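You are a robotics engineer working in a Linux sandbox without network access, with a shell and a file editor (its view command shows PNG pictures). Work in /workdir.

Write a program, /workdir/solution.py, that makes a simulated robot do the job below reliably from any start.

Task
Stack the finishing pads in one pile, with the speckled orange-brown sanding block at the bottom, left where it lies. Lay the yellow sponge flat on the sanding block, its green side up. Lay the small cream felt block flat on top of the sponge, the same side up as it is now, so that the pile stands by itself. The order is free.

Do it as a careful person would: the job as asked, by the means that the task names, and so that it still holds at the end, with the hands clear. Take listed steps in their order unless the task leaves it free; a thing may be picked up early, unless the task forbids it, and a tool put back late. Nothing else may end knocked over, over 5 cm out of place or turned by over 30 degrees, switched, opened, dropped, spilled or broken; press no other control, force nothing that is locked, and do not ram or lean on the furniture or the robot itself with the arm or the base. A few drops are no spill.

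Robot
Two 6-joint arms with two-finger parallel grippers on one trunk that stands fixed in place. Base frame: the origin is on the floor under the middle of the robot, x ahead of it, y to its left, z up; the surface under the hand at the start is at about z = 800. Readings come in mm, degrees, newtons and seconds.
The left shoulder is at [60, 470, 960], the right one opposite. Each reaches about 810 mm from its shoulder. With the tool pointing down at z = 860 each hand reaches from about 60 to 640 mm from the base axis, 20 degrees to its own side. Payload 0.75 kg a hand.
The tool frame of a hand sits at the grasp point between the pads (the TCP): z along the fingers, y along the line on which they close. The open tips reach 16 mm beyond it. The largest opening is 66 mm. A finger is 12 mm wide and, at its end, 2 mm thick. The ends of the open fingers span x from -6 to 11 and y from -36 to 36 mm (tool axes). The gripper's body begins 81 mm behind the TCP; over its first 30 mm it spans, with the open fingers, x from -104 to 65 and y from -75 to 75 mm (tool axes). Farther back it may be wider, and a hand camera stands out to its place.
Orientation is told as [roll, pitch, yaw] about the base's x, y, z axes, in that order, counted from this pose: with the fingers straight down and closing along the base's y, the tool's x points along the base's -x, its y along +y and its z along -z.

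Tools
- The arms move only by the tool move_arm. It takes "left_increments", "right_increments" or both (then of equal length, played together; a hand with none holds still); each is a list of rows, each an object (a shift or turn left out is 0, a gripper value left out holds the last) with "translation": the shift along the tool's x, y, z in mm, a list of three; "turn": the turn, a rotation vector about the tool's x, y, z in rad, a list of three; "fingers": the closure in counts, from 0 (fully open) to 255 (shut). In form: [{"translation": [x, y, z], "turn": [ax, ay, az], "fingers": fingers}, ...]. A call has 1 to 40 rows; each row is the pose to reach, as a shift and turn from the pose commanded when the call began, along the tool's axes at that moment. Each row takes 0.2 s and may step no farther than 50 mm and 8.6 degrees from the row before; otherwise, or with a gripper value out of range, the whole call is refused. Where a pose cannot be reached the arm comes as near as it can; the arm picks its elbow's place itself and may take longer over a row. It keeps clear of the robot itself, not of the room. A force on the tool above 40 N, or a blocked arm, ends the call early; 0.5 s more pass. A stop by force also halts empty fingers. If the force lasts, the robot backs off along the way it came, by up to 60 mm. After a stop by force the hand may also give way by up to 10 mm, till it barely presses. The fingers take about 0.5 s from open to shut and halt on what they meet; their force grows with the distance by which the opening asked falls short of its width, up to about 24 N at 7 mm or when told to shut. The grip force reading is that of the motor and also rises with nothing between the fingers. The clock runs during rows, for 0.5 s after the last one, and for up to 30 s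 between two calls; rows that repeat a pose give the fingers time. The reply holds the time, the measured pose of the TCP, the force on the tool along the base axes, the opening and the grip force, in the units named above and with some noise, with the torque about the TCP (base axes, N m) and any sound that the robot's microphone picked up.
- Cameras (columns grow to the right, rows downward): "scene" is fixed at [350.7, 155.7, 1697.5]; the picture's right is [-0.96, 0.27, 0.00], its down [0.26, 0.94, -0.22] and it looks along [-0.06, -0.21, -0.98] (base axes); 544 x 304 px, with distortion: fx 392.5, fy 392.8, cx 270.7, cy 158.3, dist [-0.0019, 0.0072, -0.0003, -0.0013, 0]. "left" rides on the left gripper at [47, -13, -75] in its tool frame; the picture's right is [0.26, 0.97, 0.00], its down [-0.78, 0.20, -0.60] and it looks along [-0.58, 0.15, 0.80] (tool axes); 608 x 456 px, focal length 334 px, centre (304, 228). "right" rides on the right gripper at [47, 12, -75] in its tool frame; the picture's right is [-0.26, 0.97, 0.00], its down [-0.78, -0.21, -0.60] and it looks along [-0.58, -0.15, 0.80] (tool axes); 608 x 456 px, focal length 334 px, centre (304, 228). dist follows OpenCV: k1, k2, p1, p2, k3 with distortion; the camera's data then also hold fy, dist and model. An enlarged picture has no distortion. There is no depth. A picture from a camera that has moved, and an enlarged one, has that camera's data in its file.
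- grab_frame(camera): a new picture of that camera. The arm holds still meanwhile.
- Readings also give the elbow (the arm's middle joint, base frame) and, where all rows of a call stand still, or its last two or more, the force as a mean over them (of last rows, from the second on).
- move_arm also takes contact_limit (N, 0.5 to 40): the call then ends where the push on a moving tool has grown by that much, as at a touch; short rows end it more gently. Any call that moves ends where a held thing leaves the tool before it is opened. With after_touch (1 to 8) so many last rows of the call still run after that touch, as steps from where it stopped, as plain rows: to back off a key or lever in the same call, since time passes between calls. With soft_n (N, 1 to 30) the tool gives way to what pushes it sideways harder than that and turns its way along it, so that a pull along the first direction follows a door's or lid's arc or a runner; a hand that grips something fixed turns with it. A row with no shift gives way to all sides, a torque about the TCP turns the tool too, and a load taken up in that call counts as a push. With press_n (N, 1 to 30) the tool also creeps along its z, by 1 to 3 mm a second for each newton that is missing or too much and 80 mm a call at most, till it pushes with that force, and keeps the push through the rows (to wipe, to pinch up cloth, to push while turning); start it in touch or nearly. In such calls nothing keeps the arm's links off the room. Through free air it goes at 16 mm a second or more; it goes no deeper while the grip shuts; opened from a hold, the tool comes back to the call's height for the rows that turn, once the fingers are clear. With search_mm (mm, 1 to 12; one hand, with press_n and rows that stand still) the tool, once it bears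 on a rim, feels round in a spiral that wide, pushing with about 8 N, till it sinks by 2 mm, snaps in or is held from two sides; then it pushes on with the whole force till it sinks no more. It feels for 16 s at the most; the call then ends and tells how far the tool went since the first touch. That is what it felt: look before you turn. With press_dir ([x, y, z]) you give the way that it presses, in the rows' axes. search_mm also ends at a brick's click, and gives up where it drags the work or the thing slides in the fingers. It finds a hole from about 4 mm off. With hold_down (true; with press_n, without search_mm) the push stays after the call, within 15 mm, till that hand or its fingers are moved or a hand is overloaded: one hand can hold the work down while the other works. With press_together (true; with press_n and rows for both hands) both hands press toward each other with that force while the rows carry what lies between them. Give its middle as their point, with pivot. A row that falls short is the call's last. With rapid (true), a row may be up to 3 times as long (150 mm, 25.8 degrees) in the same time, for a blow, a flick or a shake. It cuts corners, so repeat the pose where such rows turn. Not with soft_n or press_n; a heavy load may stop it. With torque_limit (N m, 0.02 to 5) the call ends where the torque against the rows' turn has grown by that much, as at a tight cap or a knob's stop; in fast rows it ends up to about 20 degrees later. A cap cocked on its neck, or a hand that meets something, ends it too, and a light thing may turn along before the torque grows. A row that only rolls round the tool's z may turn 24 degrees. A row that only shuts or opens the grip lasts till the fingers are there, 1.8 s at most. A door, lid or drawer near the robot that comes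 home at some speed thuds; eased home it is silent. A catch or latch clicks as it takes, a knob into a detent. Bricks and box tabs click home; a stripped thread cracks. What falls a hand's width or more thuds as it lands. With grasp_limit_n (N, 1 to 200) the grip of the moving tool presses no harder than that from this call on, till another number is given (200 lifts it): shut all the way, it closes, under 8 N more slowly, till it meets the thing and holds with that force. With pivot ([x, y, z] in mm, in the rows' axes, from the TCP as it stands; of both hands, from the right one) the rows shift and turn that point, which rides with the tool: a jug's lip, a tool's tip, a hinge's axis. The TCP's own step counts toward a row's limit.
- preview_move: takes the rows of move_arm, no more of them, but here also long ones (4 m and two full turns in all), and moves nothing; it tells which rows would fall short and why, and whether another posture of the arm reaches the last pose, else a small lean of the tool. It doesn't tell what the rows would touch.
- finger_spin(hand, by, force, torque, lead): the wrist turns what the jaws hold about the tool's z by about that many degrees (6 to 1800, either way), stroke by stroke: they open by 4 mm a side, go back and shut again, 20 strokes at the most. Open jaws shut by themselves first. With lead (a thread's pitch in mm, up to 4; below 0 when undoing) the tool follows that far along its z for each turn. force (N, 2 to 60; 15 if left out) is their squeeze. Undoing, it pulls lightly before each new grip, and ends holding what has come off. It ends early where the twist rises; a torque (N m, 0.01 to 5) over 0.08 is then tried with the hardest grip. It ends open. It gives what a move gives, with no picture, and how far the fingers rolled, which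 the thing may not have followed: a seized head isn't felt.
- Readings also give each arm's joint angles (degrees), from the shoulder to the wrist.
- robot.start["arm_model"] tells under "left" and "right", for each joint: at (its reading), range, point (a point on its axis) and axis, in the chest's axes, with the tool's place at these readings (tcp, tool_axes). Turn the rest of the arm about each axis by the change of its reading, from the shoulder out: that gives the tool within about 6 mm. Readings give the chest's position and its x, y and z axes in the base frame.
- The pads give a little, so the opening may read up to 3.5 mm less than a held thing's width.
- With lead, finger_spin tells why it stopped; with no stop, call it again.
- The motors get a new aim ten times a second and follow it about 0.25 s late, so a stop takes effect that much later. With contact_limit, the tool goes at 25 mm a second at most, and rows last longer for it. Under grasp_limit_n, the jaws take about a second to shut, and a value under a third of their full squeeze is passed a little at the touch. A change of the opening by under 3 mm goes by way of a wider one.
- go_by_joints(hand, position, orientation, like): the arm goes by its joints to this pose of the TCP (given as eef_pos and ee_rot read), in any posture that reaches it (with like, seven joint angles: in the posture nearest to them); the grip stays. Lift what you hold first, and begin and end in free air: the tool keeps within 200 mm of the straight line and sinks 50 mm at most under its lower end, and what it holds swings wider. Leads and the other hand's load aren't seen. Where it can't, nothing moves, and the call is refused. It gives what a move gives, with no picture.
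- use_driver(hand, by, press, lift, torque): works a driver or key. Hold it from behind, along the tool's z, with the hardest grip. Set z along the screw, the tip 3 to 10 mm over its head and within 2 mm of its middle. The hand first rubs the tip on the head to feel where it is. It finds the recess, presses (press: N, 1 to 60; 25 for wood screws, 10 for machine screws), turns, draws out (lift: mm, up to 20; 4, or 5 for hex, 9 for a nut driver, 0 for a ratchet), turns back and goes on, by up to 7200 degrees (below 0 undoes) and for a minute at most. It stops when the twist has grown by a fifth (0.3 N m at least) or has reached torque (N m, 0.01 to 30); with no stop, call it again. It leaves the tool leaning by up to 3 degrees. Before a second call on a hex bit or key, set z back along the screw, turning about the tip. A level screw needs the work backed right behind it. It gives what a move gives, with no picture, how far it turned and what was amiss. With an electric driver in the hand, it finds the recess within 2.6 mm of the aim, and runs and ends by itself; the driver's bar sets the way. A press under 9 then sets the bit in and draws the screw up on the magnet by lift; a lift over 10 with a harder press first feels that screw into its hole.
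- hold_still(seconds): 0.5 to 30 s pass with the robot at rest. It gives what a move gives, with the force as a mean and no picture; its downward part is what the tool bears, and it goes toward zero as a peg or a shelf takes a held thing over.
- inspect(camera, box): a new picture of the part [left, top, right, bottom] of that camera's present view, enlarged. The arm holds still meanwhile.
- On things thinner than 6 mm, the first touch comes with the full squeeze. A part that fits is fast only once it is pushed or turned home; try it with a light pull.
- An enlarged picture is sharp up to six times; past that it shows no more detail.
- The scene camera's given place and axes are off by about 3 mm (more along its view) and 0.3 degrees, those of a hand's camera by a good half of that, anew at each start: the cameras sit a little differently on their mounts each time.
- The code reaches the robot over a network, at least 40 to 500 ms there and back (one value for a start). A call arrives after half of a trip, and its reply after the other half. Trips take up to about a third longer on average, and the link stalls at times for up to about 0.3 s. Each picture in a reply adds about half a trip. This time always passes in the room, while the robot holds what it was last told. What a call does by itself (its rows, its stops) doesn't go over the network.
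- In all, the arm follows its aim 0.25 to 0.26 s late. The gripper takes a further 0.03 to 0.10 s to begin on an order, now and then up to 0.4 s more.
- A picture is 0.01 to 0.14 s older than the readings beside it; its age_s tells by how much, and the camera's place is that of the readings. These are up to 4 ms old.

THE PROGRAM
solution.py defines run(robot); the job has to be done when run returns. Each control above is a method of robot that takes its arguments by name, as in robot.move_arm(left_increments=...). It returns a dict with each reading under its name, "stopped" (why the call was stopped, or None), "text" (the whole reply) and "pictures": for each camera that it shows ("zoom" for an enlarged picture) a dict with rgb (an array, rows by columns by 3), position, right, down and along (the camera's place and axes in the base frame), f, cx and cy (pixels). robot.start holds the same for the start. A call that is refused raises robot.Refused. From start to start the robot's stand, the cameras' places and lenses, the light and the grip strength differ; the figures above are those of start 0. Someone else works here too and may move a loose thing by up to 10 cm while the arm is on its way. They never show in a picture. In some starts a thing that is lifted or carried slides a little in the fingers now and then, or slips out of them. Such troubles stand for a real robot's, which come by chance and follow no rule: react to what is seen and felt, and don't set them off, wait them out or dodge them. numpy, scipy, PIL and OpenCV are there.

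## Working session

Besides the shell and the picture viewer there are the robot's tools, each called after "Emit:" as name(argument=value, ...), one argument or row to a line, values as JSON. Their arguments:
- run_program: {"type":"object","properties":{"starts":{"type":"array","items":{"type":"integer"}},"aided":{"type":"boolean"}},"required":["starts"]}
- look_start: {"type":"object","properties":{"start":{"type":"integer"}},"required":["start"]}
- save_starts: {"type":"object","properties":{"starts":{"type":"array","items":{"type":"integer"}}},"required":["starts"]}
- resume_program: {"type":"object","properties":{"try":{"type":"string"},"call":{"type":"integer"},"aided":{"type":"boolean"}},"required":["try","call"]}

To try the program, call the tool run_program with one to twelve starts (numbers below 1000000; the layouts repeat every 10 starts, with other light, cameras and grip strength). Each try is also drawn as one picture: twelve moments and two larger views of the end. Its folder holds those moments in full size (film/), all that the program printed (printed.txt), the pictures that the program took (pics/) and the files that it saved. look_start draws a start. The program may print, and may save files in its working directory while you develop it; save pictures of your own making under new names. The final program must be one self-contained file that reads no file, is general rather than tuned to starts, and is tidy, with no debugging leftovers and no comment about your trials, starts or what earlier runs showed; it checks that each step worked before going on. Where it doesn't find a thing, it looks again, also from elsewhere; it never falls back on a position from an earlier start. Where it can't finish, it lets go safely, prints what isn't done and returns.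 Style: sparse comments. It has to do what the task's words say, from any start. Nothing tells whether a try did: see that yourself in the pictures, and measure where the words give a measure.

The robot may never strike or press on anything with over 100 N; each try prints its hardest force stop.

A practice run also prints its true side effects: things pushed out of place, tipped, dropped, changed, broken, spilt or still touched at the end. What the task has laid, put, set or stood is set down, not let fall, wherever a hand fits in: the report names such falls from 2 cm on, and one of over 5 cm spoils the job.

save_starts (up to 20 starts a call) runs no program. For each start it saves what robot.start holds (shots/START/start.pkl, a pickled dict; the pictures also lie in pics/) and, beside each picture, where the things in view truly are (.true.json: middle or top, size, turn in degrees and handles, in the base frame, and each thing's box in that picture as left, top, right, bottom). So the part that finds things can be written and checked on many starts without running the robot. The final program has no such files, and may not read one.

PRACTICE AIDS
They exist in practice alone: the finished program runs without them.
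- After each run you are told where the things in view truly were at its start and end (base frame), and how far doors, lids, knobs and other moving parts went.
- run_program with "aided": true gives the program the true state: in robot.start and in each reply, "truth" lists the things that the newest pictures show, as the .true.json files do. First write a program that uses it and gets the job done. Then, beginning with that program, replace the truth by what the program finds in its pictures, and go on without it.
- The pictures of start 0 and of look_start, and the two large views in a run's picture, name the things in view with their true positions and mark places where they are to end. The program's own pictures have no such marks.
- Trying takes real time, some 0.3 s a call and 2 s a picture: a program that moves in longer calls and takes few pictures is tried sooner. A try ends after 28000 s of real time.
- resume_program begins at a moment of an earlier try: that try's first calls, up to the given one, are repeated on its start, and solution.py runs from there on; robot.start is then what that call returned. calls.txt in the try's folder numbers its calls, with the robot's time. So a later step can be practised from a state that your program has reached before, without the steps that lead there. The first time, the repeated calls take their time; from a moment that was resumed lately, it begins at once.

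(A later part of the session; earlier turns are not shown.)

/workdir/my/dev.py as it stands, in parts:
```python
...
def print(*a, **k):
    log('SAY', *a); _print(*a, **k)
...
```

Emit:
run_program(
  starts=[810101,821214,832327,843431,854544,865657,876760,887872,898983,909095,910206,921318],
  aided=false,
)

```text
start 810101: the program ran to its end; ended at 96 s after 60 calls; force stops 0; side effects: none; picture: runs/044_start810101/film.png
truly, at the start (base frame, mm): sponge middle [485.0, -230.0, 816.0]; sanding block middle [485.0, -50.0, 815.0], turned -90.0 degrees; hard felt polishing block middle [485.0, 130.0, 811.0], turned -90.0 degrees; battery pack middle [575.0, -456.0, 826.0], turned -90.0 degrees; pine scrap middle [640.0, -330.0, 809.0], turned -20.0 degrees; left long clamp screw handle middle [701.0, 182.0, 852.0], turned to 0.0 degrees (shut -3888.0, open 216.0); right long clamp screw handle middle [706.0, -127.0, 852.0], turned to -0.0 degrees (shut -3024.0, open 1080.0); cordless driver middle [668.0, -460.0, 826.0], turned -90.0 degrees; driver trigger middle [675.0, -472.0, 826.0], slid to -0.0 (shut 0.0, open 8.0); left long clamp clutch tab middle [739.0, 217.0, 853.0], turned to -0.0 degrees (shut 0.0, open 9.0)
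truly, at the end (base frame, mm): sponge middle [484.0, -51.0, 846.0]; sanding block middle [485.0, -50.0, 815.0], turned -90.0 degrees; hard felt polishing block middle [481.0, -48.0, 873.0], turned -82.0 degrees; battery pack middle [575.0, -456.0, 826.0], turned -90.0 degrees; pine scrap middle [640.0, -330.0, 809.0], turned -20.0 degrees
truly, parts that move: left long clamp screw handle turns from -3888 (shut) to 216 (open) degrees: 0 at the start, 0 to 0 on the way, 0 at the end; right long clamp screw handle turns from -3024 (shut) to 1080 (open) degrees: -0 at the start, -0 to -0 on the way, -0 at the end; driver trigger slides from 0 (shut) to 8 (open) mm: -0 at the start, -0 to -0 on the way, -0 at the end; left long clamp clutch tab turns from 0 (shut) to 9 (open) degrees: -0 at the start, -0 to -0 on the way, -0 at the end; right long clamp clutch tab turns from 0 (shut) to 9 (open) degrees: -0 at the start, -0 to -0 on the way, -0 at the end; right long clamp sliding jaw slides from 68 (shut) to 1000 (open) mm: 871.4 at the start, 871.4 to 871.4 on the way, 871.4 at the end; right long clamp swivel pad slides from -21 (shut) to 8 (open) mm: -0 at the start, -0 to -0 on the way, -0 at the end; left long clamp sliding jaw slides from 68 (shut) to 1000 (open) mm: 876.5 at the start, 876.5 to 876.5 on the way, 876.5 at the end
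The pile stands.

start 821214: the program ran to its end; ended at 100 s after 60 calls; force stops 0; side effects: none; picture: runs/044_start821214/film.png
truly, at the start (base frame, mm): sponge middle [485.0, -230.0, 816.0]; sanding block middle [485.0, -50.0, 815.0], turned -90.0 degrees; hard felt polishing block middle [485.0, 130.0, 811.0], turned -90.0 degrees; battery pack middle [575.0, -456.0, 826.0], turned -90.0 degrees; pine scrap middle [640.0, -330.0, 809.0], turned -20.0 degrees; left long clamp screw handle middle [701.0, 182.0, 852.0], turned to 0.0 degrees (shut -3888.0, open 216.0); cordless driver middle [668.0, -460.0, 826.0], turned -90.0 degrees; right long clamp screw handle middle [706.0, -127.0, 852.0], turned to -0.0 degrees (shut -3024.0, open 1080.0)
truly, at the end (base frame, mm): sponge middle [487.0, -49.0, 846.0]; sanding block middle [485.0, -50.0, 815.0], turned -90.0 degrees; hard felt polishing block middle [487.0, -50.0, 873.0], turned -84.0 degrees; battery pack middle [575.0, -456.0, 826.0], turned -90.0 degrees; pine scrap middle [640.0, -330.0, 809.0], turned -20.0 degrees; driver trigger middle [675.0, -472.0, 826.0], slid to -0.0 (shut 0.0, open 8.0)
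truly, parts that move: left long clamp screw handle turns from -3888 (shut) to 216 (open) degrees: 0 at the start, 0 to 0 on the way, 0 at the end; right long clamp screw handle turns from -3024 (shut) to 1080 (open) degrees: -0 at the start, -0 to -0 on the way, -0 at the end; driver trigger slides from 0 (shut) to 8 (open) mm: -0 at the start, -0 to -0 on the way, -0 at the end; right long clamp clutch tab turns from 0 (shut) to 9 (open) degrees: -0 at the start, -0 to -0 on the way, -0 at the end; right long clamp sliding jaw slides from 68 (shut) to 1000 (open) mm: 871.4 at the start, 871.4 to 871.4 on the way, 871.4 at the end; right long clamp swivel pad slides from -21 (shut) to 8 (open) mm: -0 at the start, -0 to -0 on the way, -0 at the end; left long clamp clutch tab turns from 0 (shut) to 9 (open) degrees: -0 at the start, -0 to -0 on the way, -0 at the end; left long clamp sliding jaw slides from 68 (shut) to 1000 (open) mm: 876.5 at the start, 876.5 to 876.5 on the way, 876.5 at the end
The pile stands.

start 832327: the program ran to its end; ended at 107 s after 60 calls; force stops 0; side effects: none; picture: runs/044_start832327/film.png
truly, at the start (base frame, mm): sponge middle [485.0, -230.0, 816.0]; sanding block middle [485.0, -50.0, 815.0], turned -90.0 degrees; hard felt polishing block middle [485.0, 130.0, 811.0], turned -90.0 degrees; left long clamp screw handle middle [701.0, 182.0, 852.0], turned to 0.0 degrees (shut -3888.0, open 216.0); battery pack middle [575.0, -456.0, 826.0], turned -90.0 degrees; pine scrap middle [640.0, -330.0, 809.0], turned -20.0 degrees; left long clamp clutch tab middle [739.0, 217.0, 853.0], turned to -0.0 degrees (shut 0.0, open 9.0); right long clamp screw handle middle [706.0, -127.0, 852.0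], turned to -0.0 degrees (shut -3024.0, open 1080.0)
truly, at the end (base frame, mm): sponge middle [486.0, -49.0, 846.0]; sanding block middle [485.0, -50.0, 815.0], turned -90.0 degrees; hard felt polishing block middle [485.0, -51.0, 873.0], turned -83.0 degrees; battery pack middle [575.0, -456.0, 826.0], turned -90.0 degrees; pine scrap middle [640.0, -330.0, 809.0], turned -20.0 degrees
truly, parts that move: left long clamp screw handle turns from -3888 (shut) to 216 (open) degrees: 0 at the start, 0 to 0 on the way, 0 at the end; left long clamp clutch tab turns from 0 (shut) to 9 (open) degrees: -0 at the start, -0 to -0 on the way, -0 at the end; right long clamp screw handle turns from -3024 (shut) to 1080 (open) degrees: -0 at the start, -0 to -0 on the way, -0 at the end; driver trigger slides from 0 (shut) to 8 (open) mm: -0 at the start, -0 to -0 on the way, -0 at the end; right long clamp clutch tab turns from 0 (shut) to 9 (open) degrees: -0 at the start, -0 to -0 on the way, -0 at the end; right long clamp sliding jaw slides from 68 (shut) to 1000 (open) mm: 871.4 at the start, 871.4 to 871.4 on the way, 871.4 at the end; right long clamp swivel pad slides from -21 (shut) to 8 (open) mm: -0 at the start, -0 to -0 on the way, -0 at the end; left long clamp sliding jaw slides from 68 (shut) to 1000 (open) mm: 876.5 at the start, 876.5 to 876.5 on the way, 876.5 at the end
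The pile stands.

start 843431: the program ran to its end; ended at 106 s after 60 calls; force stops 0; side effects: none; picture: runs/044_start843431/film.png
truly, at the start (base frame, mm): sponge middle [485.0, -230.0, 816.0]; sanding block middle [485.0, -50.0, 815.0], turned -90.0 degrees; hard felt polishing block middle [485.0, 130.0, 811.0], turned -90.0 degrees; left long clamp screw handle middle [701.0, 182.0, 852.0], turned to 0.0 degrees (shut -3888.0, open 216.0); right long clamp screw handle middle [706.0, -127.0, 852.0], turned to -0.0 degrees (shut -3024.0, open 1080.0); left long clamp clutch tab middle [739.0, 217.0, 853.0], turned to -0.0 degrees (shut 0.0, open 9.0)
truly, at the end (base frame, mm): sponge middle [486.0, -49.0, 846.0]; sanding block middle [485.0, -50.0, 815.0], turned -90.0 degrees; hard felt polishing block middle [488.0, -47.0, 873.0], turned -82.0 degrees; battery pack middle [575.0, -456.0, 826.0], turned -90.0 degrees; pine scrap middle [640.0, -330.0, 809.0], turned -20.0 degrees
truly, parts that move: left long clamp screw handle turns from -3888 (shut) to 216 (open) degrees: 0 at the start, 0 to 0 on the way, 0 at the end; right long clamp screw handle turns from -3024 (shut) to 1080 (open) degrees: -0 at the start, -0 to -0 on the way, -0 at the end; left long clamp clutch tab turns from 0 (shut) to 9 (open) degrees: -0 at the start, -0 to -0 on the way, -0 at the end; driver trigger slides from 0 (shut) to 8 (open) mm: -0 at the start, -0 to -0 on the way, -0 at the end; right long clamp clutch tab turns from 0 (shut) to 9 (open) degrees: -0 at the start, -0 to -0 on the way, -0 at the end; right long clamp sliding jaw slides from 68 (shut) to 1000 (open) mm: 871.4 at the start, 871.4 to 871.4 on the way, 871.4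 at the end; right long clamp swivel pad slides from -21 (shut) to 8 (open) mm: -0 at the start, -0 to -0 on the way, -0 at the end; left long clamp sliding jaw slides from 68 (shut) to 1000 (open) mm: 876.5 at the start, 876.5 to 876.5 on the way, 876.5 at the end
The pile stands.

start 854544: the program ran to its end; ended at 116 s after 60 calls; force stops 0; side effects: none; picture: runs/044_start854544/film.png
truly, at the start (base frame, mm): sponge middle [485.0, -230.0, 816.0]; sanding block middle [485.0, -50.0, 815.0], turned -90.0 degrees; hard felt polishing block middle [485.0, 130.0, 811.0], turned -90.0 degrees; battery pack middle [575.0, -456.0, 826.0], turned -90.0 degrees; pine scrap middle [640.0, -330.0, 809.0], turned -20.0 degrees; right long clamp screw handle middle [706.0, -127.0, 852.0], turned to -0.0 degrees (shut -3024.0, open 1080.0); right long clamp clutch tab middle [750.0, -177.0, 853.0], turned to -0.0 degrees (shut 0.0, open 9.0)
truly, at the end (base frame, mm): sponge middle [487.0, -51.0, 846.0]; sanding block middle [485.0, -50.0, 815.0], turned -90.0 degrees; hard felt polishing block middle [488.0, -52.0, 873.0], turned -82.0 degrees; pine scrap middle [640.0, -330.0, 809.0], turned -20.0 degrees
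truly, parts that move: right long clamp screw handle turns from -3024 (shut) to 1080 (open) degrees: -0 at the start, -0 to -0 on the way, -0 at the end; right long clamp clutch tab turns from 0 (shut) to 9 (open) degrees: -0 at the start, -0 to -0 on the way, -0 at the end; driver trigger slides from 0 (shut) to 8 (open) mm: -0 at the start, -0 to -0 on the way, -0 at the end; left long clamp screw handle turns from -3888 (shut) to 216 (open) degrees: 0 at the start, 0 to 0 on the way, 0 at the end; right long clamp sliding jaw slides from 68 (shut) to 1000 (open) mm: 871.4 at the start, 871.4 to 871.4 on the way, 871.4 at the end; right long clamp swivel pad slides from -21 (shut) to 8 (open) mm: -0 at the start, -0 to -0 on the way, -0 at the end; left long clamp clutch tab turns from 0 (shut) to 9 (open) degrees: -0 at the start, -0 to -0 on the way, -0 at the end; left long clamp sliding jaw slides from 68 (shut) to 1000 (open) mm: 876.5 at the start, 876.5 to 876.5 on the way, 876.5 at the end
The pile stands.

start 865657: the program ran to its end; ended at 106 s after 60 calls; force stops 0; side effects: none; picture: runs/044_start865657/film.png
truly, at the start (base frame, mm): sponge middle [485.0, -230.0, 816.0]; sanding block middle [485.0, -50.0, 815.0], turned -90.0 degrees; hard felt polishing block middle [485.0, 130.0, 811.0], turned -90.0 degrees; left long clamp screw handle middle [701.0, 182.0, 852.0], turned to 0.0 degrees (shut -3888.0, open 216.0); battery pack middle [575.0, -456.0, 826.0], turned -90.0 degrees; pine scrap middle [640.0, -330.0, 809.0], turned -20.0 degrees; right long clamp screw handle middle [706.0, -127.0, 852.0], turned to -0.0 degrees (shut -3024.0, open 1080.0); left long clamp clutch tab middle [739.0, 217.0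, 853.0], turned to -0.0 degrees (shut 0.0, open 9.0)
truly, at the end (base frame, mm): sponge middle [487.0, -51.0, 846.0]; sanding block middle [485.0, -50.0, 815.0], turned -90.0 degrees; hard felt polishing block middle [486.0, -51.0, 873.0], turned -83.0 degrees
truly, parts that move: left long clamp screw handle turns from -3888 (shut) to 216 (open) degrees: 0 at the start, 0 to 0 on the way, 0 at the end; right long clamp screw handle turns from -3024 (shut) to 1080 (open) degrees: -0 at the start, -0 to -0 on the way, -0 at the end; left long clamp clutch tab turns from 0 (shut) to 9 (open) degrees: -0 at the start, -0 to -0 on the way, -0 at the end; driver trigger slides from 0 (shut) to 8 (open) mm: -0 at the start, -0 to -0 on the way, -0 at the end; right long clamp clutch tab turns from 0 (shut) to 9 (open) degrees: -0 at the start, -0 to -0 on the way, -0 at the end; right long clamp sliding jaw slides from 68 (shut) to 1000 (open) mm: 871.4 at the start, 871.4 to 871.4 on the way, 871.4 at the end; right long clamp swivel pad slides from -21 (shut) to 8 (open) mm: -0 at the start, -0 to -0 on the way, -0 at the end; left long clamp sliding jaw slides from 68 (shut) to 1000 (open) mm: 876.5 at the start, 876.5 to 876.5 on the way, 876.5 at the end
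The pile stands.

start 876760: the program ran to its end; ended at 96 s after 60 calls; force stops 0; side effects: none; picture: runs/044_start876760/film.png
truly, at the start (base frame, mm): sponge middle [435.0, -180.0, 816.0]; sanding block middle [435.0, 0.0, 815.0], turned -90.0 degrees; hard felt polishing block middle [435.0, 180.0, 811.0], turned -90.0 degrees; pine scrap middle [590.0, -280.0, 809.0], turned -20.0 degrees; battery pack middle [525.0, -406.0, 826.0], turned -90.0 degrees; right long clamp screw handle middle [656.0, -77.0, 852.0], turned to -0.0 degrees (shut -3024.0, open 1080.0); right long clamp clutch tab middle [700.0, -127.0, 853.0], turned to -0.0 degrees (shut 0.0, open 9.0); cordless driver middle [618.0, -410.0, 826.0], turned -90.0 degrees; driver trigger middle [624.0, -422.0, 826.0], slid to -0.0 (shut 0.0, open 8.0); right long clamp sliding jaw middle [715.0, -142.0, 853.0], slid to 871.4 (shut 68.0, open 1000.0); right long clamp swivel pad middle [762.0, -85.0, 852.0], slid to -0.0 (shut -21.0, open 8.0)
truly, at the end (base frame, mm): sponge middle [438.0, 0.0, 846.0]; sanding block middle [435.0, 0.0, 815.0], turned -90.0 degrees; hard felt polishing block middle [438.0, -2.0, 873.0], turned -91.0 degrees; battery pack middle [525.0, -406.0, 826.0], turned -90.0 degrees; left long clamp screw handle middle [651.0, 232.0, 852.0], turned to 0.0 degrees (shut -3888.0, open 216.0); left long clamp clutch tab middle [689.0, 267.0, 853.0], turned to -0.0 degrees (shut 0.0, open 9.0)
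truly, parts that move: right long clamp screw handle turns from -3024 (shut) to 1080 (open) degrees: -0 at the start, -0 to -0 on the way, -0 at the end; right long clamp clutch tab turns from 0 (shut) to 9 (open) degrees: -0 at the start, -0 to -0 on the way, -0 at the end; driver trigger slides from 0 (shut) to 8 (open) mm: -0 at the start, -0 to -0 on the way, -0 at the end; right long clamp sliding jaw slides from 68 (shut) to 1000 (open) mm: 871.4 at the start, 871.4 to 871.4 on the way, 871.4 at the end; right long clamp swivel pad slides from -21 (shut) to 8 (open) mm: -0 at the start, -0 to -0 on the way, -0 at the end; left long clamp screw handle turns from -3888 (shut) to 216 (open) degrees: 0 at the start, 0 to 0 on the way, 0 at the end; left long clamp clutch tab turns from 0 (shut) to 9 (open) degrees: -0 at the start, -0 to -0 on the way, -0 at the end; left long clamp sliding jaw slides from 68 (shut) to 1000 (open) mm: 876.5 at the start, 876.5 to 876.5 on the way, 876.5 at the end
The pile stands.

start 887872: the program ran to its end; ended at 110 s after 60 calls; force stops 0; side effects: none; picture: runs/044_start887872/film.png
truly, at the start (base frame, mm): sponge middle [435.0, -230.0, 816.0]; sanding block middle [435.0, -50.0, 815.0], turned -90.0 degrees; hard felt polishing block middle [435.0, 130.0, 811.0], turned -90.0 degrees; pine scrap middle [590.0, -330.0, 809.0], turned -20.0 degrees; battery pack middle [525.0, -456.0, 826.0], turned -90.0 degrees; right long clamp screw handle middle [656.0, -127.0, 852.0], turned to -0.0 degrees (shut -3024.0, open 1080.0); right long clamp clutch tab middle [700.0, -177.0, 853.0], turned to -0.0 degrees (shut 0.0, open 9.0); right long clamp sliding jaw middle [715.0, -191.0, 853.0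], slid to 871.4 (shut 68.0, open 1000.0); left long clamp screw handle middle [651.0, 182.0, 852.0], turned to 0.0 degrees (shut -3888.0, open 216.0); cordless driver middle [618.0, -460.0, 826.0], turned -90.0 degrees; driver trigger middle [625.0, -472.0, 826.0], slid to -0.0 (shut 0.0, open 8.0); left long clamp clutch tab middle [689.0, 217.0, 853.0], turned to -0.0 degrees (shut 0.0, open 9.0); right long clamp swivel pad middle [762.0, -135.0, 852.0], slid to -0.0 (shut -21.0, open 8.0); near cross clamp sliding jaw middle [779.0, -228.0, 837.0], slid to 458.2 (shut 68.0, open 1000.0); left long clamp sliding jaw middle [704.0, 234.0, 853.0], slid to 876.5 (shut 68.0, open 1000.0); near cross clamp clutch tab middle [795.0, -243.0, 837.0], turned to -0.0 degrees (shut 0.0, open 9.0)
truly, at the end (base frame, mm): sponge middle [436.0, -51.0, 846.0]; sanding block middle [435.0, -50.0, 815.0], turned -90.0 degrees; hard felt polishing block middle [436.0, -47.0, 873.0], turned -91.0 degrees; battery pack middle [525.0, -456.0, 826.0], turned -90.0 degrees; pine scrap middle [590.0, -330.0, 809.0], turned -20.0 degrees; driver trigger middle [625.0, -472.0, 826.0], slid to -0.0 (shut 0.0, open 8.0); cordless driver middle [618.0, -460.0, 826.0], turned -90.0 degrees; left long clamp screw handle middle [651.0, 182.0, 852.0], turned to 0.0 degrees (shut -3888.0, open 216.0)
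truly, parts that move: right long clamp screw handle turns from -3024 (shut) to 1080 (open) degrees: -0 at the start, -0 to -0 on the way, -0 at the end; right long clamp clutch tab turns from 0 (shut) to 9 (open) degrees: -0 at the start, -0 to -0 on the way, -0 at the end; right long clamp sliding jaw slides from 68 (shut) to 1000 (open) mm: 871.4 at the start, 871.4 to 871.4 on the way, 871.4 at the end; left long clamp screw handle turns from -3888 (shut) to 216 (open) degrees: 0 at the start, 0 to 0 on the way, 0 at the end; driver trigger slides from 0 (shut) to 8 (open) mm: -0 at the start, -0 to -0 on the way, -0 at the end; left long clamp clutch tab turns from 0 (shut) to 9 (open) degrees: -0 at the start, -0 to -0 on the way, -0 at the end; right long clamp swivel pad slides from -21 (shut) to 8 (open) mm: -0 at the start, -0 to -0 on the way, -0 at the end; near cross clamp sliding jaw slides from 68 (shut) to 1000 (open) mm: 458.2 at the start, 458.2 to 458.2 on the way, 458.2 at the end
The pile stands.

start 898983: the program ran to its end; ended at 93 s after 60 calls; force stops 0; side effects: none; picture: runs/044_start898983/film.png
truly, at the start (base frame, mm): sponge middle [435.0, -180.0, 816.0]; sanding block middle [435.0, 0.0, 815.0], turned -90.0 degrees; hard felt polishing block middle [435.0, 180.0, 811.0], turned -90.0 degrees; battery pack middle [525.0, -406.0, 826.0], turned -90.0 degrees; pine scrap middle [590.0, -280.0, 809.0], turned -20.0 degrees; left long clamp screw handle middle [651.0, 232.0, 852.0], turned to 0.0 degrees (shut -3888.0, open 216.0); right long clamp screw handle middle [656.0, -77.0, 852.0], turned to -0.0 degrees (shut -3024.0, open 1080.0); cordless driver middle [618.0, -410.0, 826.0], turned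 -90.0 degrees; driver trigger middle [624.0, -422.0, 826.0], slid to -0.0 (shut 0.0, open 8.0); right long clamp clutch tab middle [700.0, -127.0, 853.0], turned to -0.0 degrees (shut 0.0, open 9.0); left long clamp clutch tab middle [689.0, 267.0, 853.0], turned to -0.0 degrees (shut 0.0, open 9.0); right long clamp sliding jaw middle [715.0, -142.0, 853.0], slid to 871.4 (shut 68.0, open 1000.0); left long clamp sliding jaw middle [704.0, 284.0, 853.0], slid to 876.5 (shut 68.0, open 1000.0)
truly, at the end (base frame, mm): sponge middle [436.0, 0.0, 846.0]; sanding block middle [435.0, 0.0, 815.0], turned -90.0 degrees; hard felt polishing block middle [436.0, 2.0, 873.0], turned -90.0 degrees; battery pack middle [525.0, -406.0, 826.0], turned -90.0 degrees; pine scrap middle [590.0, -280.0, 809.0], turned -20.0 degrees; driver trigger middle [624.0, -422.0, 826.0], slid to -0.0 (shut 0.0, open 8.0); cordless driver middle [618.0, -410.0, 826.0], turned -90.0 degrees; pine block with screws middle [555.0, -650.0, 819.0], turned -90.0 degrees; driver chuck middle [665.0, -491.0, 826.0], turned to 0.0 degrees (shut 0.0, open 360.0)
truly, parts that move: left long clamp screw handle turns from -3888 (shut) to 216 (open) degrees: 0 at the start, 0 to 0 on the way, 0 at the end; right long clamp screw handle turns from -3024 (shut) to 1080 (open) degrees: -0 at the start, -0 to -0 on the way, -0 at the end; driver trigger slides from 0 (shut) to 8 (open) mm: -0 at the start, -0 to -0 on the way, -0 at the end; right long clamp clutch tab turns from 0 (shut) to 9 (open) degrees: -0 at the start, -0 to -0 on the way, -0 at the end; left long clamp clutch tab turns from 0 (shut) to 9 (open) degrees: -0 at the start, -0 to -0 on the way, -0 at the end; right long clamp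 sliding jaw slides from 68 (shut) to 1000 (open) mm: 871.4 at the start, 871.4 to 871.4 on the way, 871.4 at the end; left long clamp sliding jaw slides from 68 (shut) to 1000 (open) mm: 876.5 at the start, 876.5 to 876.5 on the way, 876.5 at the end; driver chuck turns from 0 (shut) to 360 (open) degrees: 0 at the start, 0 to 0 on the way, 0 at the end
The pile stands.

start 909095: the program ran to its end; ended at 125 s after 60 calls; force stops 0; side effects: none; picture: runs/044_start909095/film.png
truly, at the start (base frame, mm): sponge middle [435.0, -230.0, 816.0]; sanding block middle [435.0, -50.0, 815.0], turned -90.0 degrees; hard felt polishing block middle [435.0, 130.0, 811.0], turned -90.0 degrees; pine scrap middle [590.0, -330.0, 809.0], turned -20.0 degrees; battery pack middle [525.0, -456.0, 826.0], turned -90.0 degrees; right long clamp screw handle middle [656.0, -127.0, 852.0], turned to -0.0 degrees (shut -3024.0, open 1080.0); right long clamp clutch tab middle [700.0, -177.0, 853.0], turned to -0.0 degrees (shut 0.0, open 9.0); right long clamp sliding jaw middle [715.0, -192.0, 853.0], slid to 871.4 (shut 68.0, open 1000.0); cordless driver middle [618.0, -460.0, 826.0], turned -90.0 degrees; left long clamp screw handle middle [651.0, 182.0, 852.0], turned to 0.0 degrees (shut -3888.0, open 216.0)
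truly, at the end (base frame, mm): sponge middle [436.0, -48.0, 846.0]; sanding block middle [435.0, -50.0, 815.0], turned -90.0 degrees; hard felt polishing block middle [437.0, -47.0, 873.0], turned -91.0 degrees; battery pack middle [525.0, -456.0, 826.0], turned -90.0 degrees; left long clamp screw handle middle [651.0, 182.0, 852.0], turned to 0.0 degrees (shut -3888.0, open 216.0)
truly, parts that move: right long clamp screw handle turns from -3024 (shut) to 1080 (open) degrees: -0 at the start, -0 to -0 on the way, -0 at the end; right long clamp clutch tab turns from 0 (shut) to 9 (open) degrees: -0 at the start, -0 to -0 on the way, -0 at the end; right long clamp sliding jaw slides from 68 (shut) to 1000 (open) mm: 871.4 at the start, 871.4 to 871.4 on the way, 871.4 at the end; left long clamp screw handle turns from -3888 (shut) to 216 (open) degrees: 0 at the start, 0 to 0 on the way, 0 at the end; right long clamp swivel pad slides from -21 (shut) to 8 (open) mm: -0 at the start, -0 to -0 on the way, -0 at the end; left long clamp clutch tab turns from 0 (shut) to 9 (open) degrees: -0 at the start, -0 to -0 on the way, -0 at the end; left long clamp sliding jaw slides from 68 (shut) to 1000 (open) mm: 876.5 at the start, 876.5 to 876.5 on the way, 876.5 at the end; left long clamp swivel pad slides from -27 (shut) to 2 (open) mm: 0 at the start, 0 to 0 on the way, 0 at the end
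The pile stands.

start 910206: the program ran to its end; ended at 130 s after 74 calls; force stops 0; side effects: none; picture: runs/044_start910206/film.png
truly, at the start (base frame, mm): sponge middle [435.0, -180.0, 816.0]; sanding block middle [435.0, 0.0, 815.0], turned -90.0 degrees; hard felt polishing block middle [435.0, 180.0, 811.0], turned -90.0 degrees; left long clamp screw handle middle [651.0, 232.0, 852.0], turned to 0.0 degrees (shut -3888.0, open 216.0); right long clamp screw handle middle [656.0, -77.0, 852.0], turned to -0.0 degrees (shut -3024.0, open 1080.0); left long clamp clutch tab middle [689.0, 267.0, 853.0], turned to -0.0 degrees (shut 0.0, open 9.0); battery pack middle [525.0, -406.0, 826.0], turned -90.0 degrees; pine scrap middle [590.0, -280.0, 809.0], turned -20.0 degrees; left long clamp sliding jaw middle [704.0, 284.0, 853.0], slid to 876.5 (shut 68.0, open 1000.0); right long clamp clutch tab middle [700.0, -127.0, 853.0], turned to -0.0 degrees (shut 0.0, open 9.0)
truly, at the end (base frame, mm): sponge middle [435.0, 3.0, 846.0]; sanding block middle [435.0, 0.0, 815.0], turned -90.0 degrees; hard felt polishing block middle [432.0, 4.0, 873.0], turned -91.0 degrees; battery pack middle [525.0, -406.0, 826.0], turned -90.0 degrees; pine scrap middle [590.0, -280.0, 809.0], turned -20.0 degrees; driver trigger middle [624.0, -422.0, 826.0], slid to -0.0 (shut 0.0, open 8.0); cordless driver middle [618.0, -410.0, 826.0], turned -90.0 degrees; left long clamp screw handle middle [651.0, 232.0, 852.0], turned to 0.0 degrees (shut -3888.0, open 216.0); pine block with screws middle [555.0, -650.0, 819.0], turned -90.0 degrees; driver chuck middle [665.0, -491.0, 826.0], turned to 0.0 degrees (shut 0.0, open 360.0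)
truly, parts that move: left long clamp screw handle turns from -3888 (shut) to 216 (open) degrees: 0 at the start, 0 to 0 on the way, 0 at the end; right long clamp screw handle turns from -3024 (shut) to 1080 (open) degrees: -0 at the start, -0 to -0 on the way, -0 at the end; left long clamp clutch tab turns from 0 (shut) to 9 (open) degrees: -0 at the start, -0 to -0 on the way, -0 at the end; left long clamp sliding jaw slides from 68 (shut) to 1000 (open) mm: 876.5 at the start, 876.5 to 876.5 on the way, 876.5 at the end; right long clamp clutch tab turns from 0 (shut) to 9 (open) degrees: -0 at the start, -0 to -0 on the way, -0 at the end; driver trigger slides from 0 (shut) to 8 (open) mm: -0 at the start, -0 to -0 on the way, -0 at the end; driver chuck turns from 0 (shut) to 360 (open) degrees: 0 at the start, 0 to 0 on the way, 0 at the end; right long clamp sliding jaw slides from 68 (shut) to 1000 (open) mm: 871.4 at the start, 871.4 to 871.4 on the way, 871.4 at the end
The pile stands.

start 921318: the program ran to its end; ended at 107 s after 63 calls; force stops 0; side effects: none; picture: runs/044_start921318/film.png
truly, at the start (base frame, mm): sponge middle [435.0, -230.0, 816.0]; sanding block middle [435.0, -50.0, 815.0], turned -90.0 degrees; hard felt polishing block middle [435.0, 130.0, 811.0], turned -90.0 degrees; pine scrap middle [590.0, -330.0, 809.0], turned -20.0 degrees; left long clamp screw handle middle [651.0, 182.0, 852.0], turned to 0.0 degrees (shut -3888.0, open 216.0); battery pack middle [525.0, -456.0, 826.0], turned -90.0 degrees; right long clamp screw handle middle [656.0, -127.0, 852.0], turned to -0.0 degrees (shut -3024.0, open 1080.0); right long clamp clutch tab middle [700.0, -177.0, 853.0], turned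 to -0.0 degrees (shut 0.0, open 9.0); left long clamp clutch tab middle [689.0, 217.0, 853.0], turned to -0.0 degrees (shut 0.0, open 9.0); right long clamp sliding jaw middle [715.0, -192.0, 853.0], slid to 871.4 (shut 68.0, open 1000.0); left long clamp sliding jaw middle [704.0, 234.0, 853.0], slid to 876.5 (shut 68.0, open 1000.0); cordless driver middle [618.0, -460.0, 826.0], turned -90.0 degrees; driver trigger middle [624.0, -472.0, 826.0], slid to -0.0 (shut 0.0, open 8.0)
truly, at the end (base frame, mm): sponge middle [437.0, -50.0, 846.0]; sanding block middle [435.0, -50.0, 815.0], turned -90.0 degrees; hard felt polishing block middle [438.0, -45.0, 873.0], turned -91.0 degrees; battery pack middle [525.0, -456.0, 826.0], turned -90.0 degrees; pine scrap middle [590.0, -330.0, 809.0], turned -20.0 degrees; driver trigger middle [624.0, -472.0, 826.0], slid to -0.0 (shut 0.0, open 8.0); cordless driver middle [618.0, -460.0, 826.0], turned -90.0 degrees
truly, parts that move: left long clamp screw handle turns from -3888 (shut) to 216 (open) degrees: 0 at the start, 0 to 0 on the way, 0 at the end; right long clamp screw handle turns from -3024 (shut) to 1080 (open) degrees: -0 at the start, -0 to -0 on the way, -0 at the end; right long clamp clutch tab turns from 0 (shut) to 9 (open) degrees: -0 at the start, -0 to -0 on the way, -0 at the end; left long clamp clutch tab turns from 0 (shut) to 9 (open) degrees: -0 at the start, -0 to -0 on the way, -0 at the end; right long clamp sliding jaw slides from 68 (shut) to 1000 (open) mm: 871.4 at the start, 871.4 to 871.4 on the way, 871.4 at the end; left long clamp sliding jaw slides from 68 (shut) to 1000 (open) mm: 876.5 at the start, 876.5 to 876.5 on the way, 876.5 at the end; driver trigger slides from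 0 (shut) to 8 (open) mm: -0 at the start, -0 to -0 on the way, -0 at the end; right long clamp swivel pad slides from -21 (shut) to 8 (open) mm: -0 at the start, -0 to -0 on the way, -0 at the end
The pile stands.
```

```bash
cd /workdir && cmp solution.py runs/044_start910206/solution.py && cmp solution.py runs/043_start700130/solution.py && echo same-file; cat runs/04[34]_*/printed.txt | sort | uniq -c; sed -n 14,36p runs/044_start910206/calls.txt | tr '\n' ';'; echo; python3 - <<'E'
import glob
from PIL import Image
ds=sorted(glob.glob('runs/043_*')+glob.glob('runs/044_*'))
W,H=304,228
m=Image.new('RGB',(W*6,H*4))
for k,d in enumerate(ds):
    f=sorted(p for p in glob.glob(d+'/pics/*.png') if 'scene' not in p)[-1]
    m.paste(Image.open(f).resize((W,H)),(k%6*W,k//6*H))
m.save('my/final_piles.png'); print(len(ds))
E
```

```text
same-file
     22 The pile stands.
14 29.7 s move_arm;15 29.9 s grab_frame;16 32.3 s move_arm;17 34.7 s move_arm;18 36.5 s move_arm;19 38.8 s move_arm;20 41.1 s move_arm;21 42.9 s move_arm;22 44.2 s move_arm;23 46.3 s move_arm;24 48.0 s move_arm;25 49.2 s move_arm;26 51.4 s move_arm;27 53.2 s move_arm;28 55.1 s move_arm;29 57.3 s move_arm;30 59.1 s move_arm;31 60.4 s move_arm;32 61.9 s move_arm;33 63.6 s move_arm;34 63.8 s grab_frame;35 67.6 s move_arm;36 67.8 s grab_frame;
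22
```

View /workdir/runs/044_start910206/film.png

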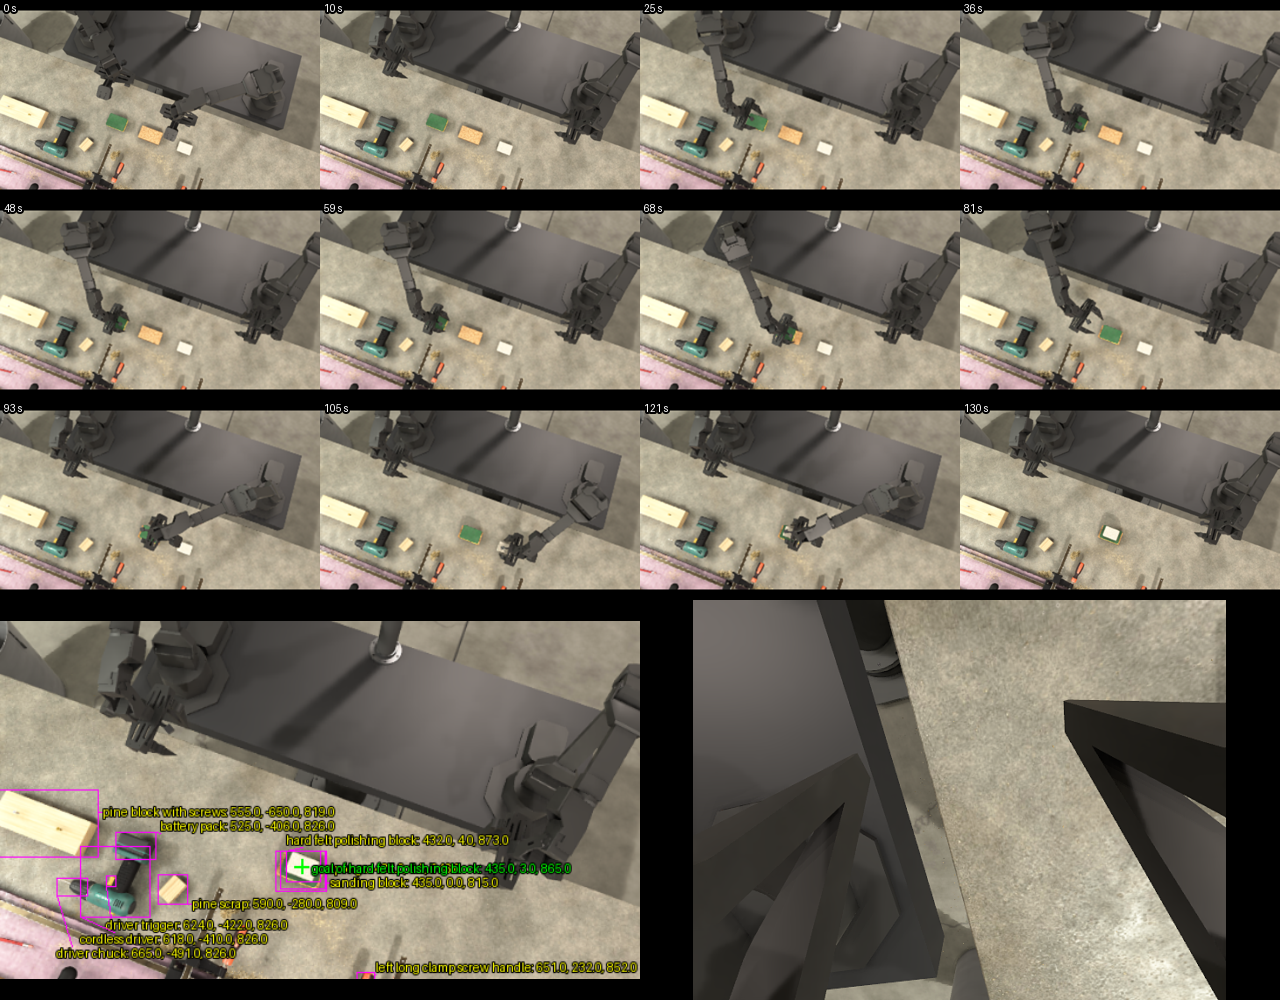

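View /workdir/my/final_piles.png

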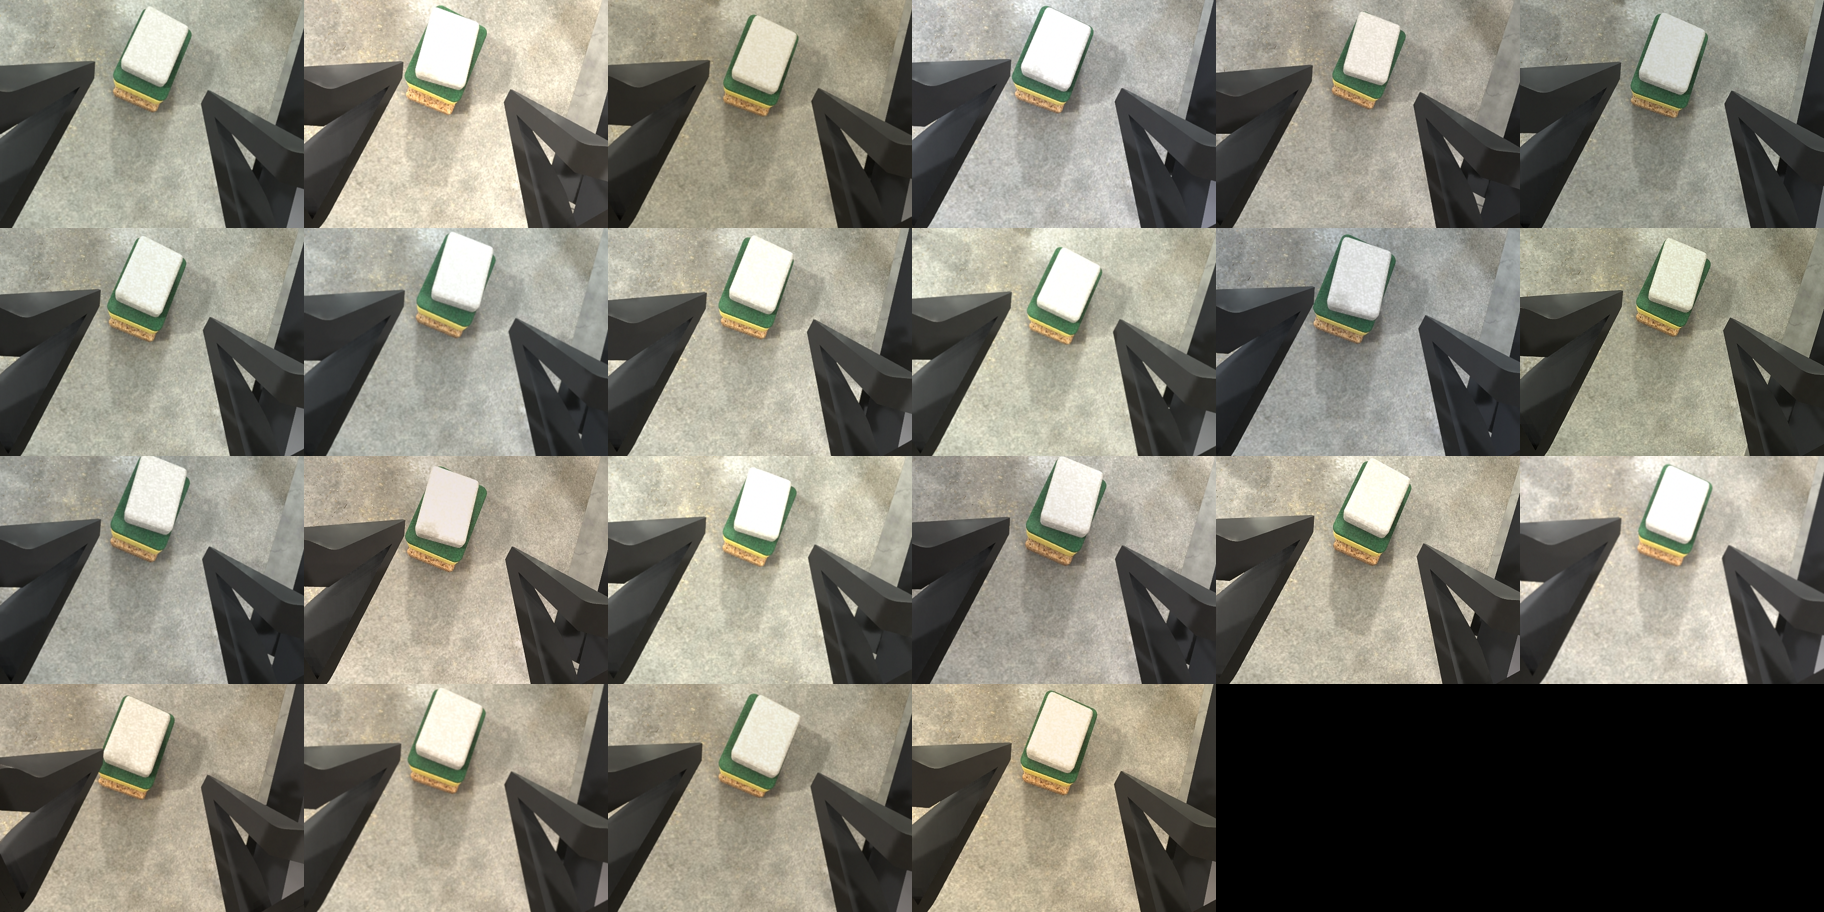

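```bash
cd /workdir && for d in runs/043_start755685 runs/043_start766796 runs/044_start910206 runs/044_start921318 runs/044_start898983; do echo $d $(awk '{printf "%s", ($4=="move_arm")?"m":"."}' $d/calls.txt); done; cmp solution.py my/sol.py && echo final
```

```text
runs/043_start755685 mm.m.m.m.m.m.m.mmmmmmmmmmmmmmmm.m.m.mmmmm.m.m.m.m.m.m.m.mmmm.m.m.mmmmm.m
runs/043_start766796 mm.m.m.m.m.m.m.mmmmmmm.m.m.mmmmm.m.m.m.m.m.m.m.mmmm.m.m.mmmmm.m
runs/044_start910206 mm.m.m.m.m.m.m.mmmmmmmmmmmmmmmmmm.m.m.mmmmm.m.m.m.m.m.m.m.mmmm.m.m.mmmmm.m
runs/044_start921318 mm.m.m.m.m.m.m.mmmmmmm.m.m.mmmmm.m.m.m.m.m.m.m.mmmm.m.m.mmmmm.m
runs/044_start898983 mm.m.m.m.m.m.m.mmmm.m.m.mmmmm.m.m.m.m.m.m.m.mmmm.m.m.mmmmm.m
final
```

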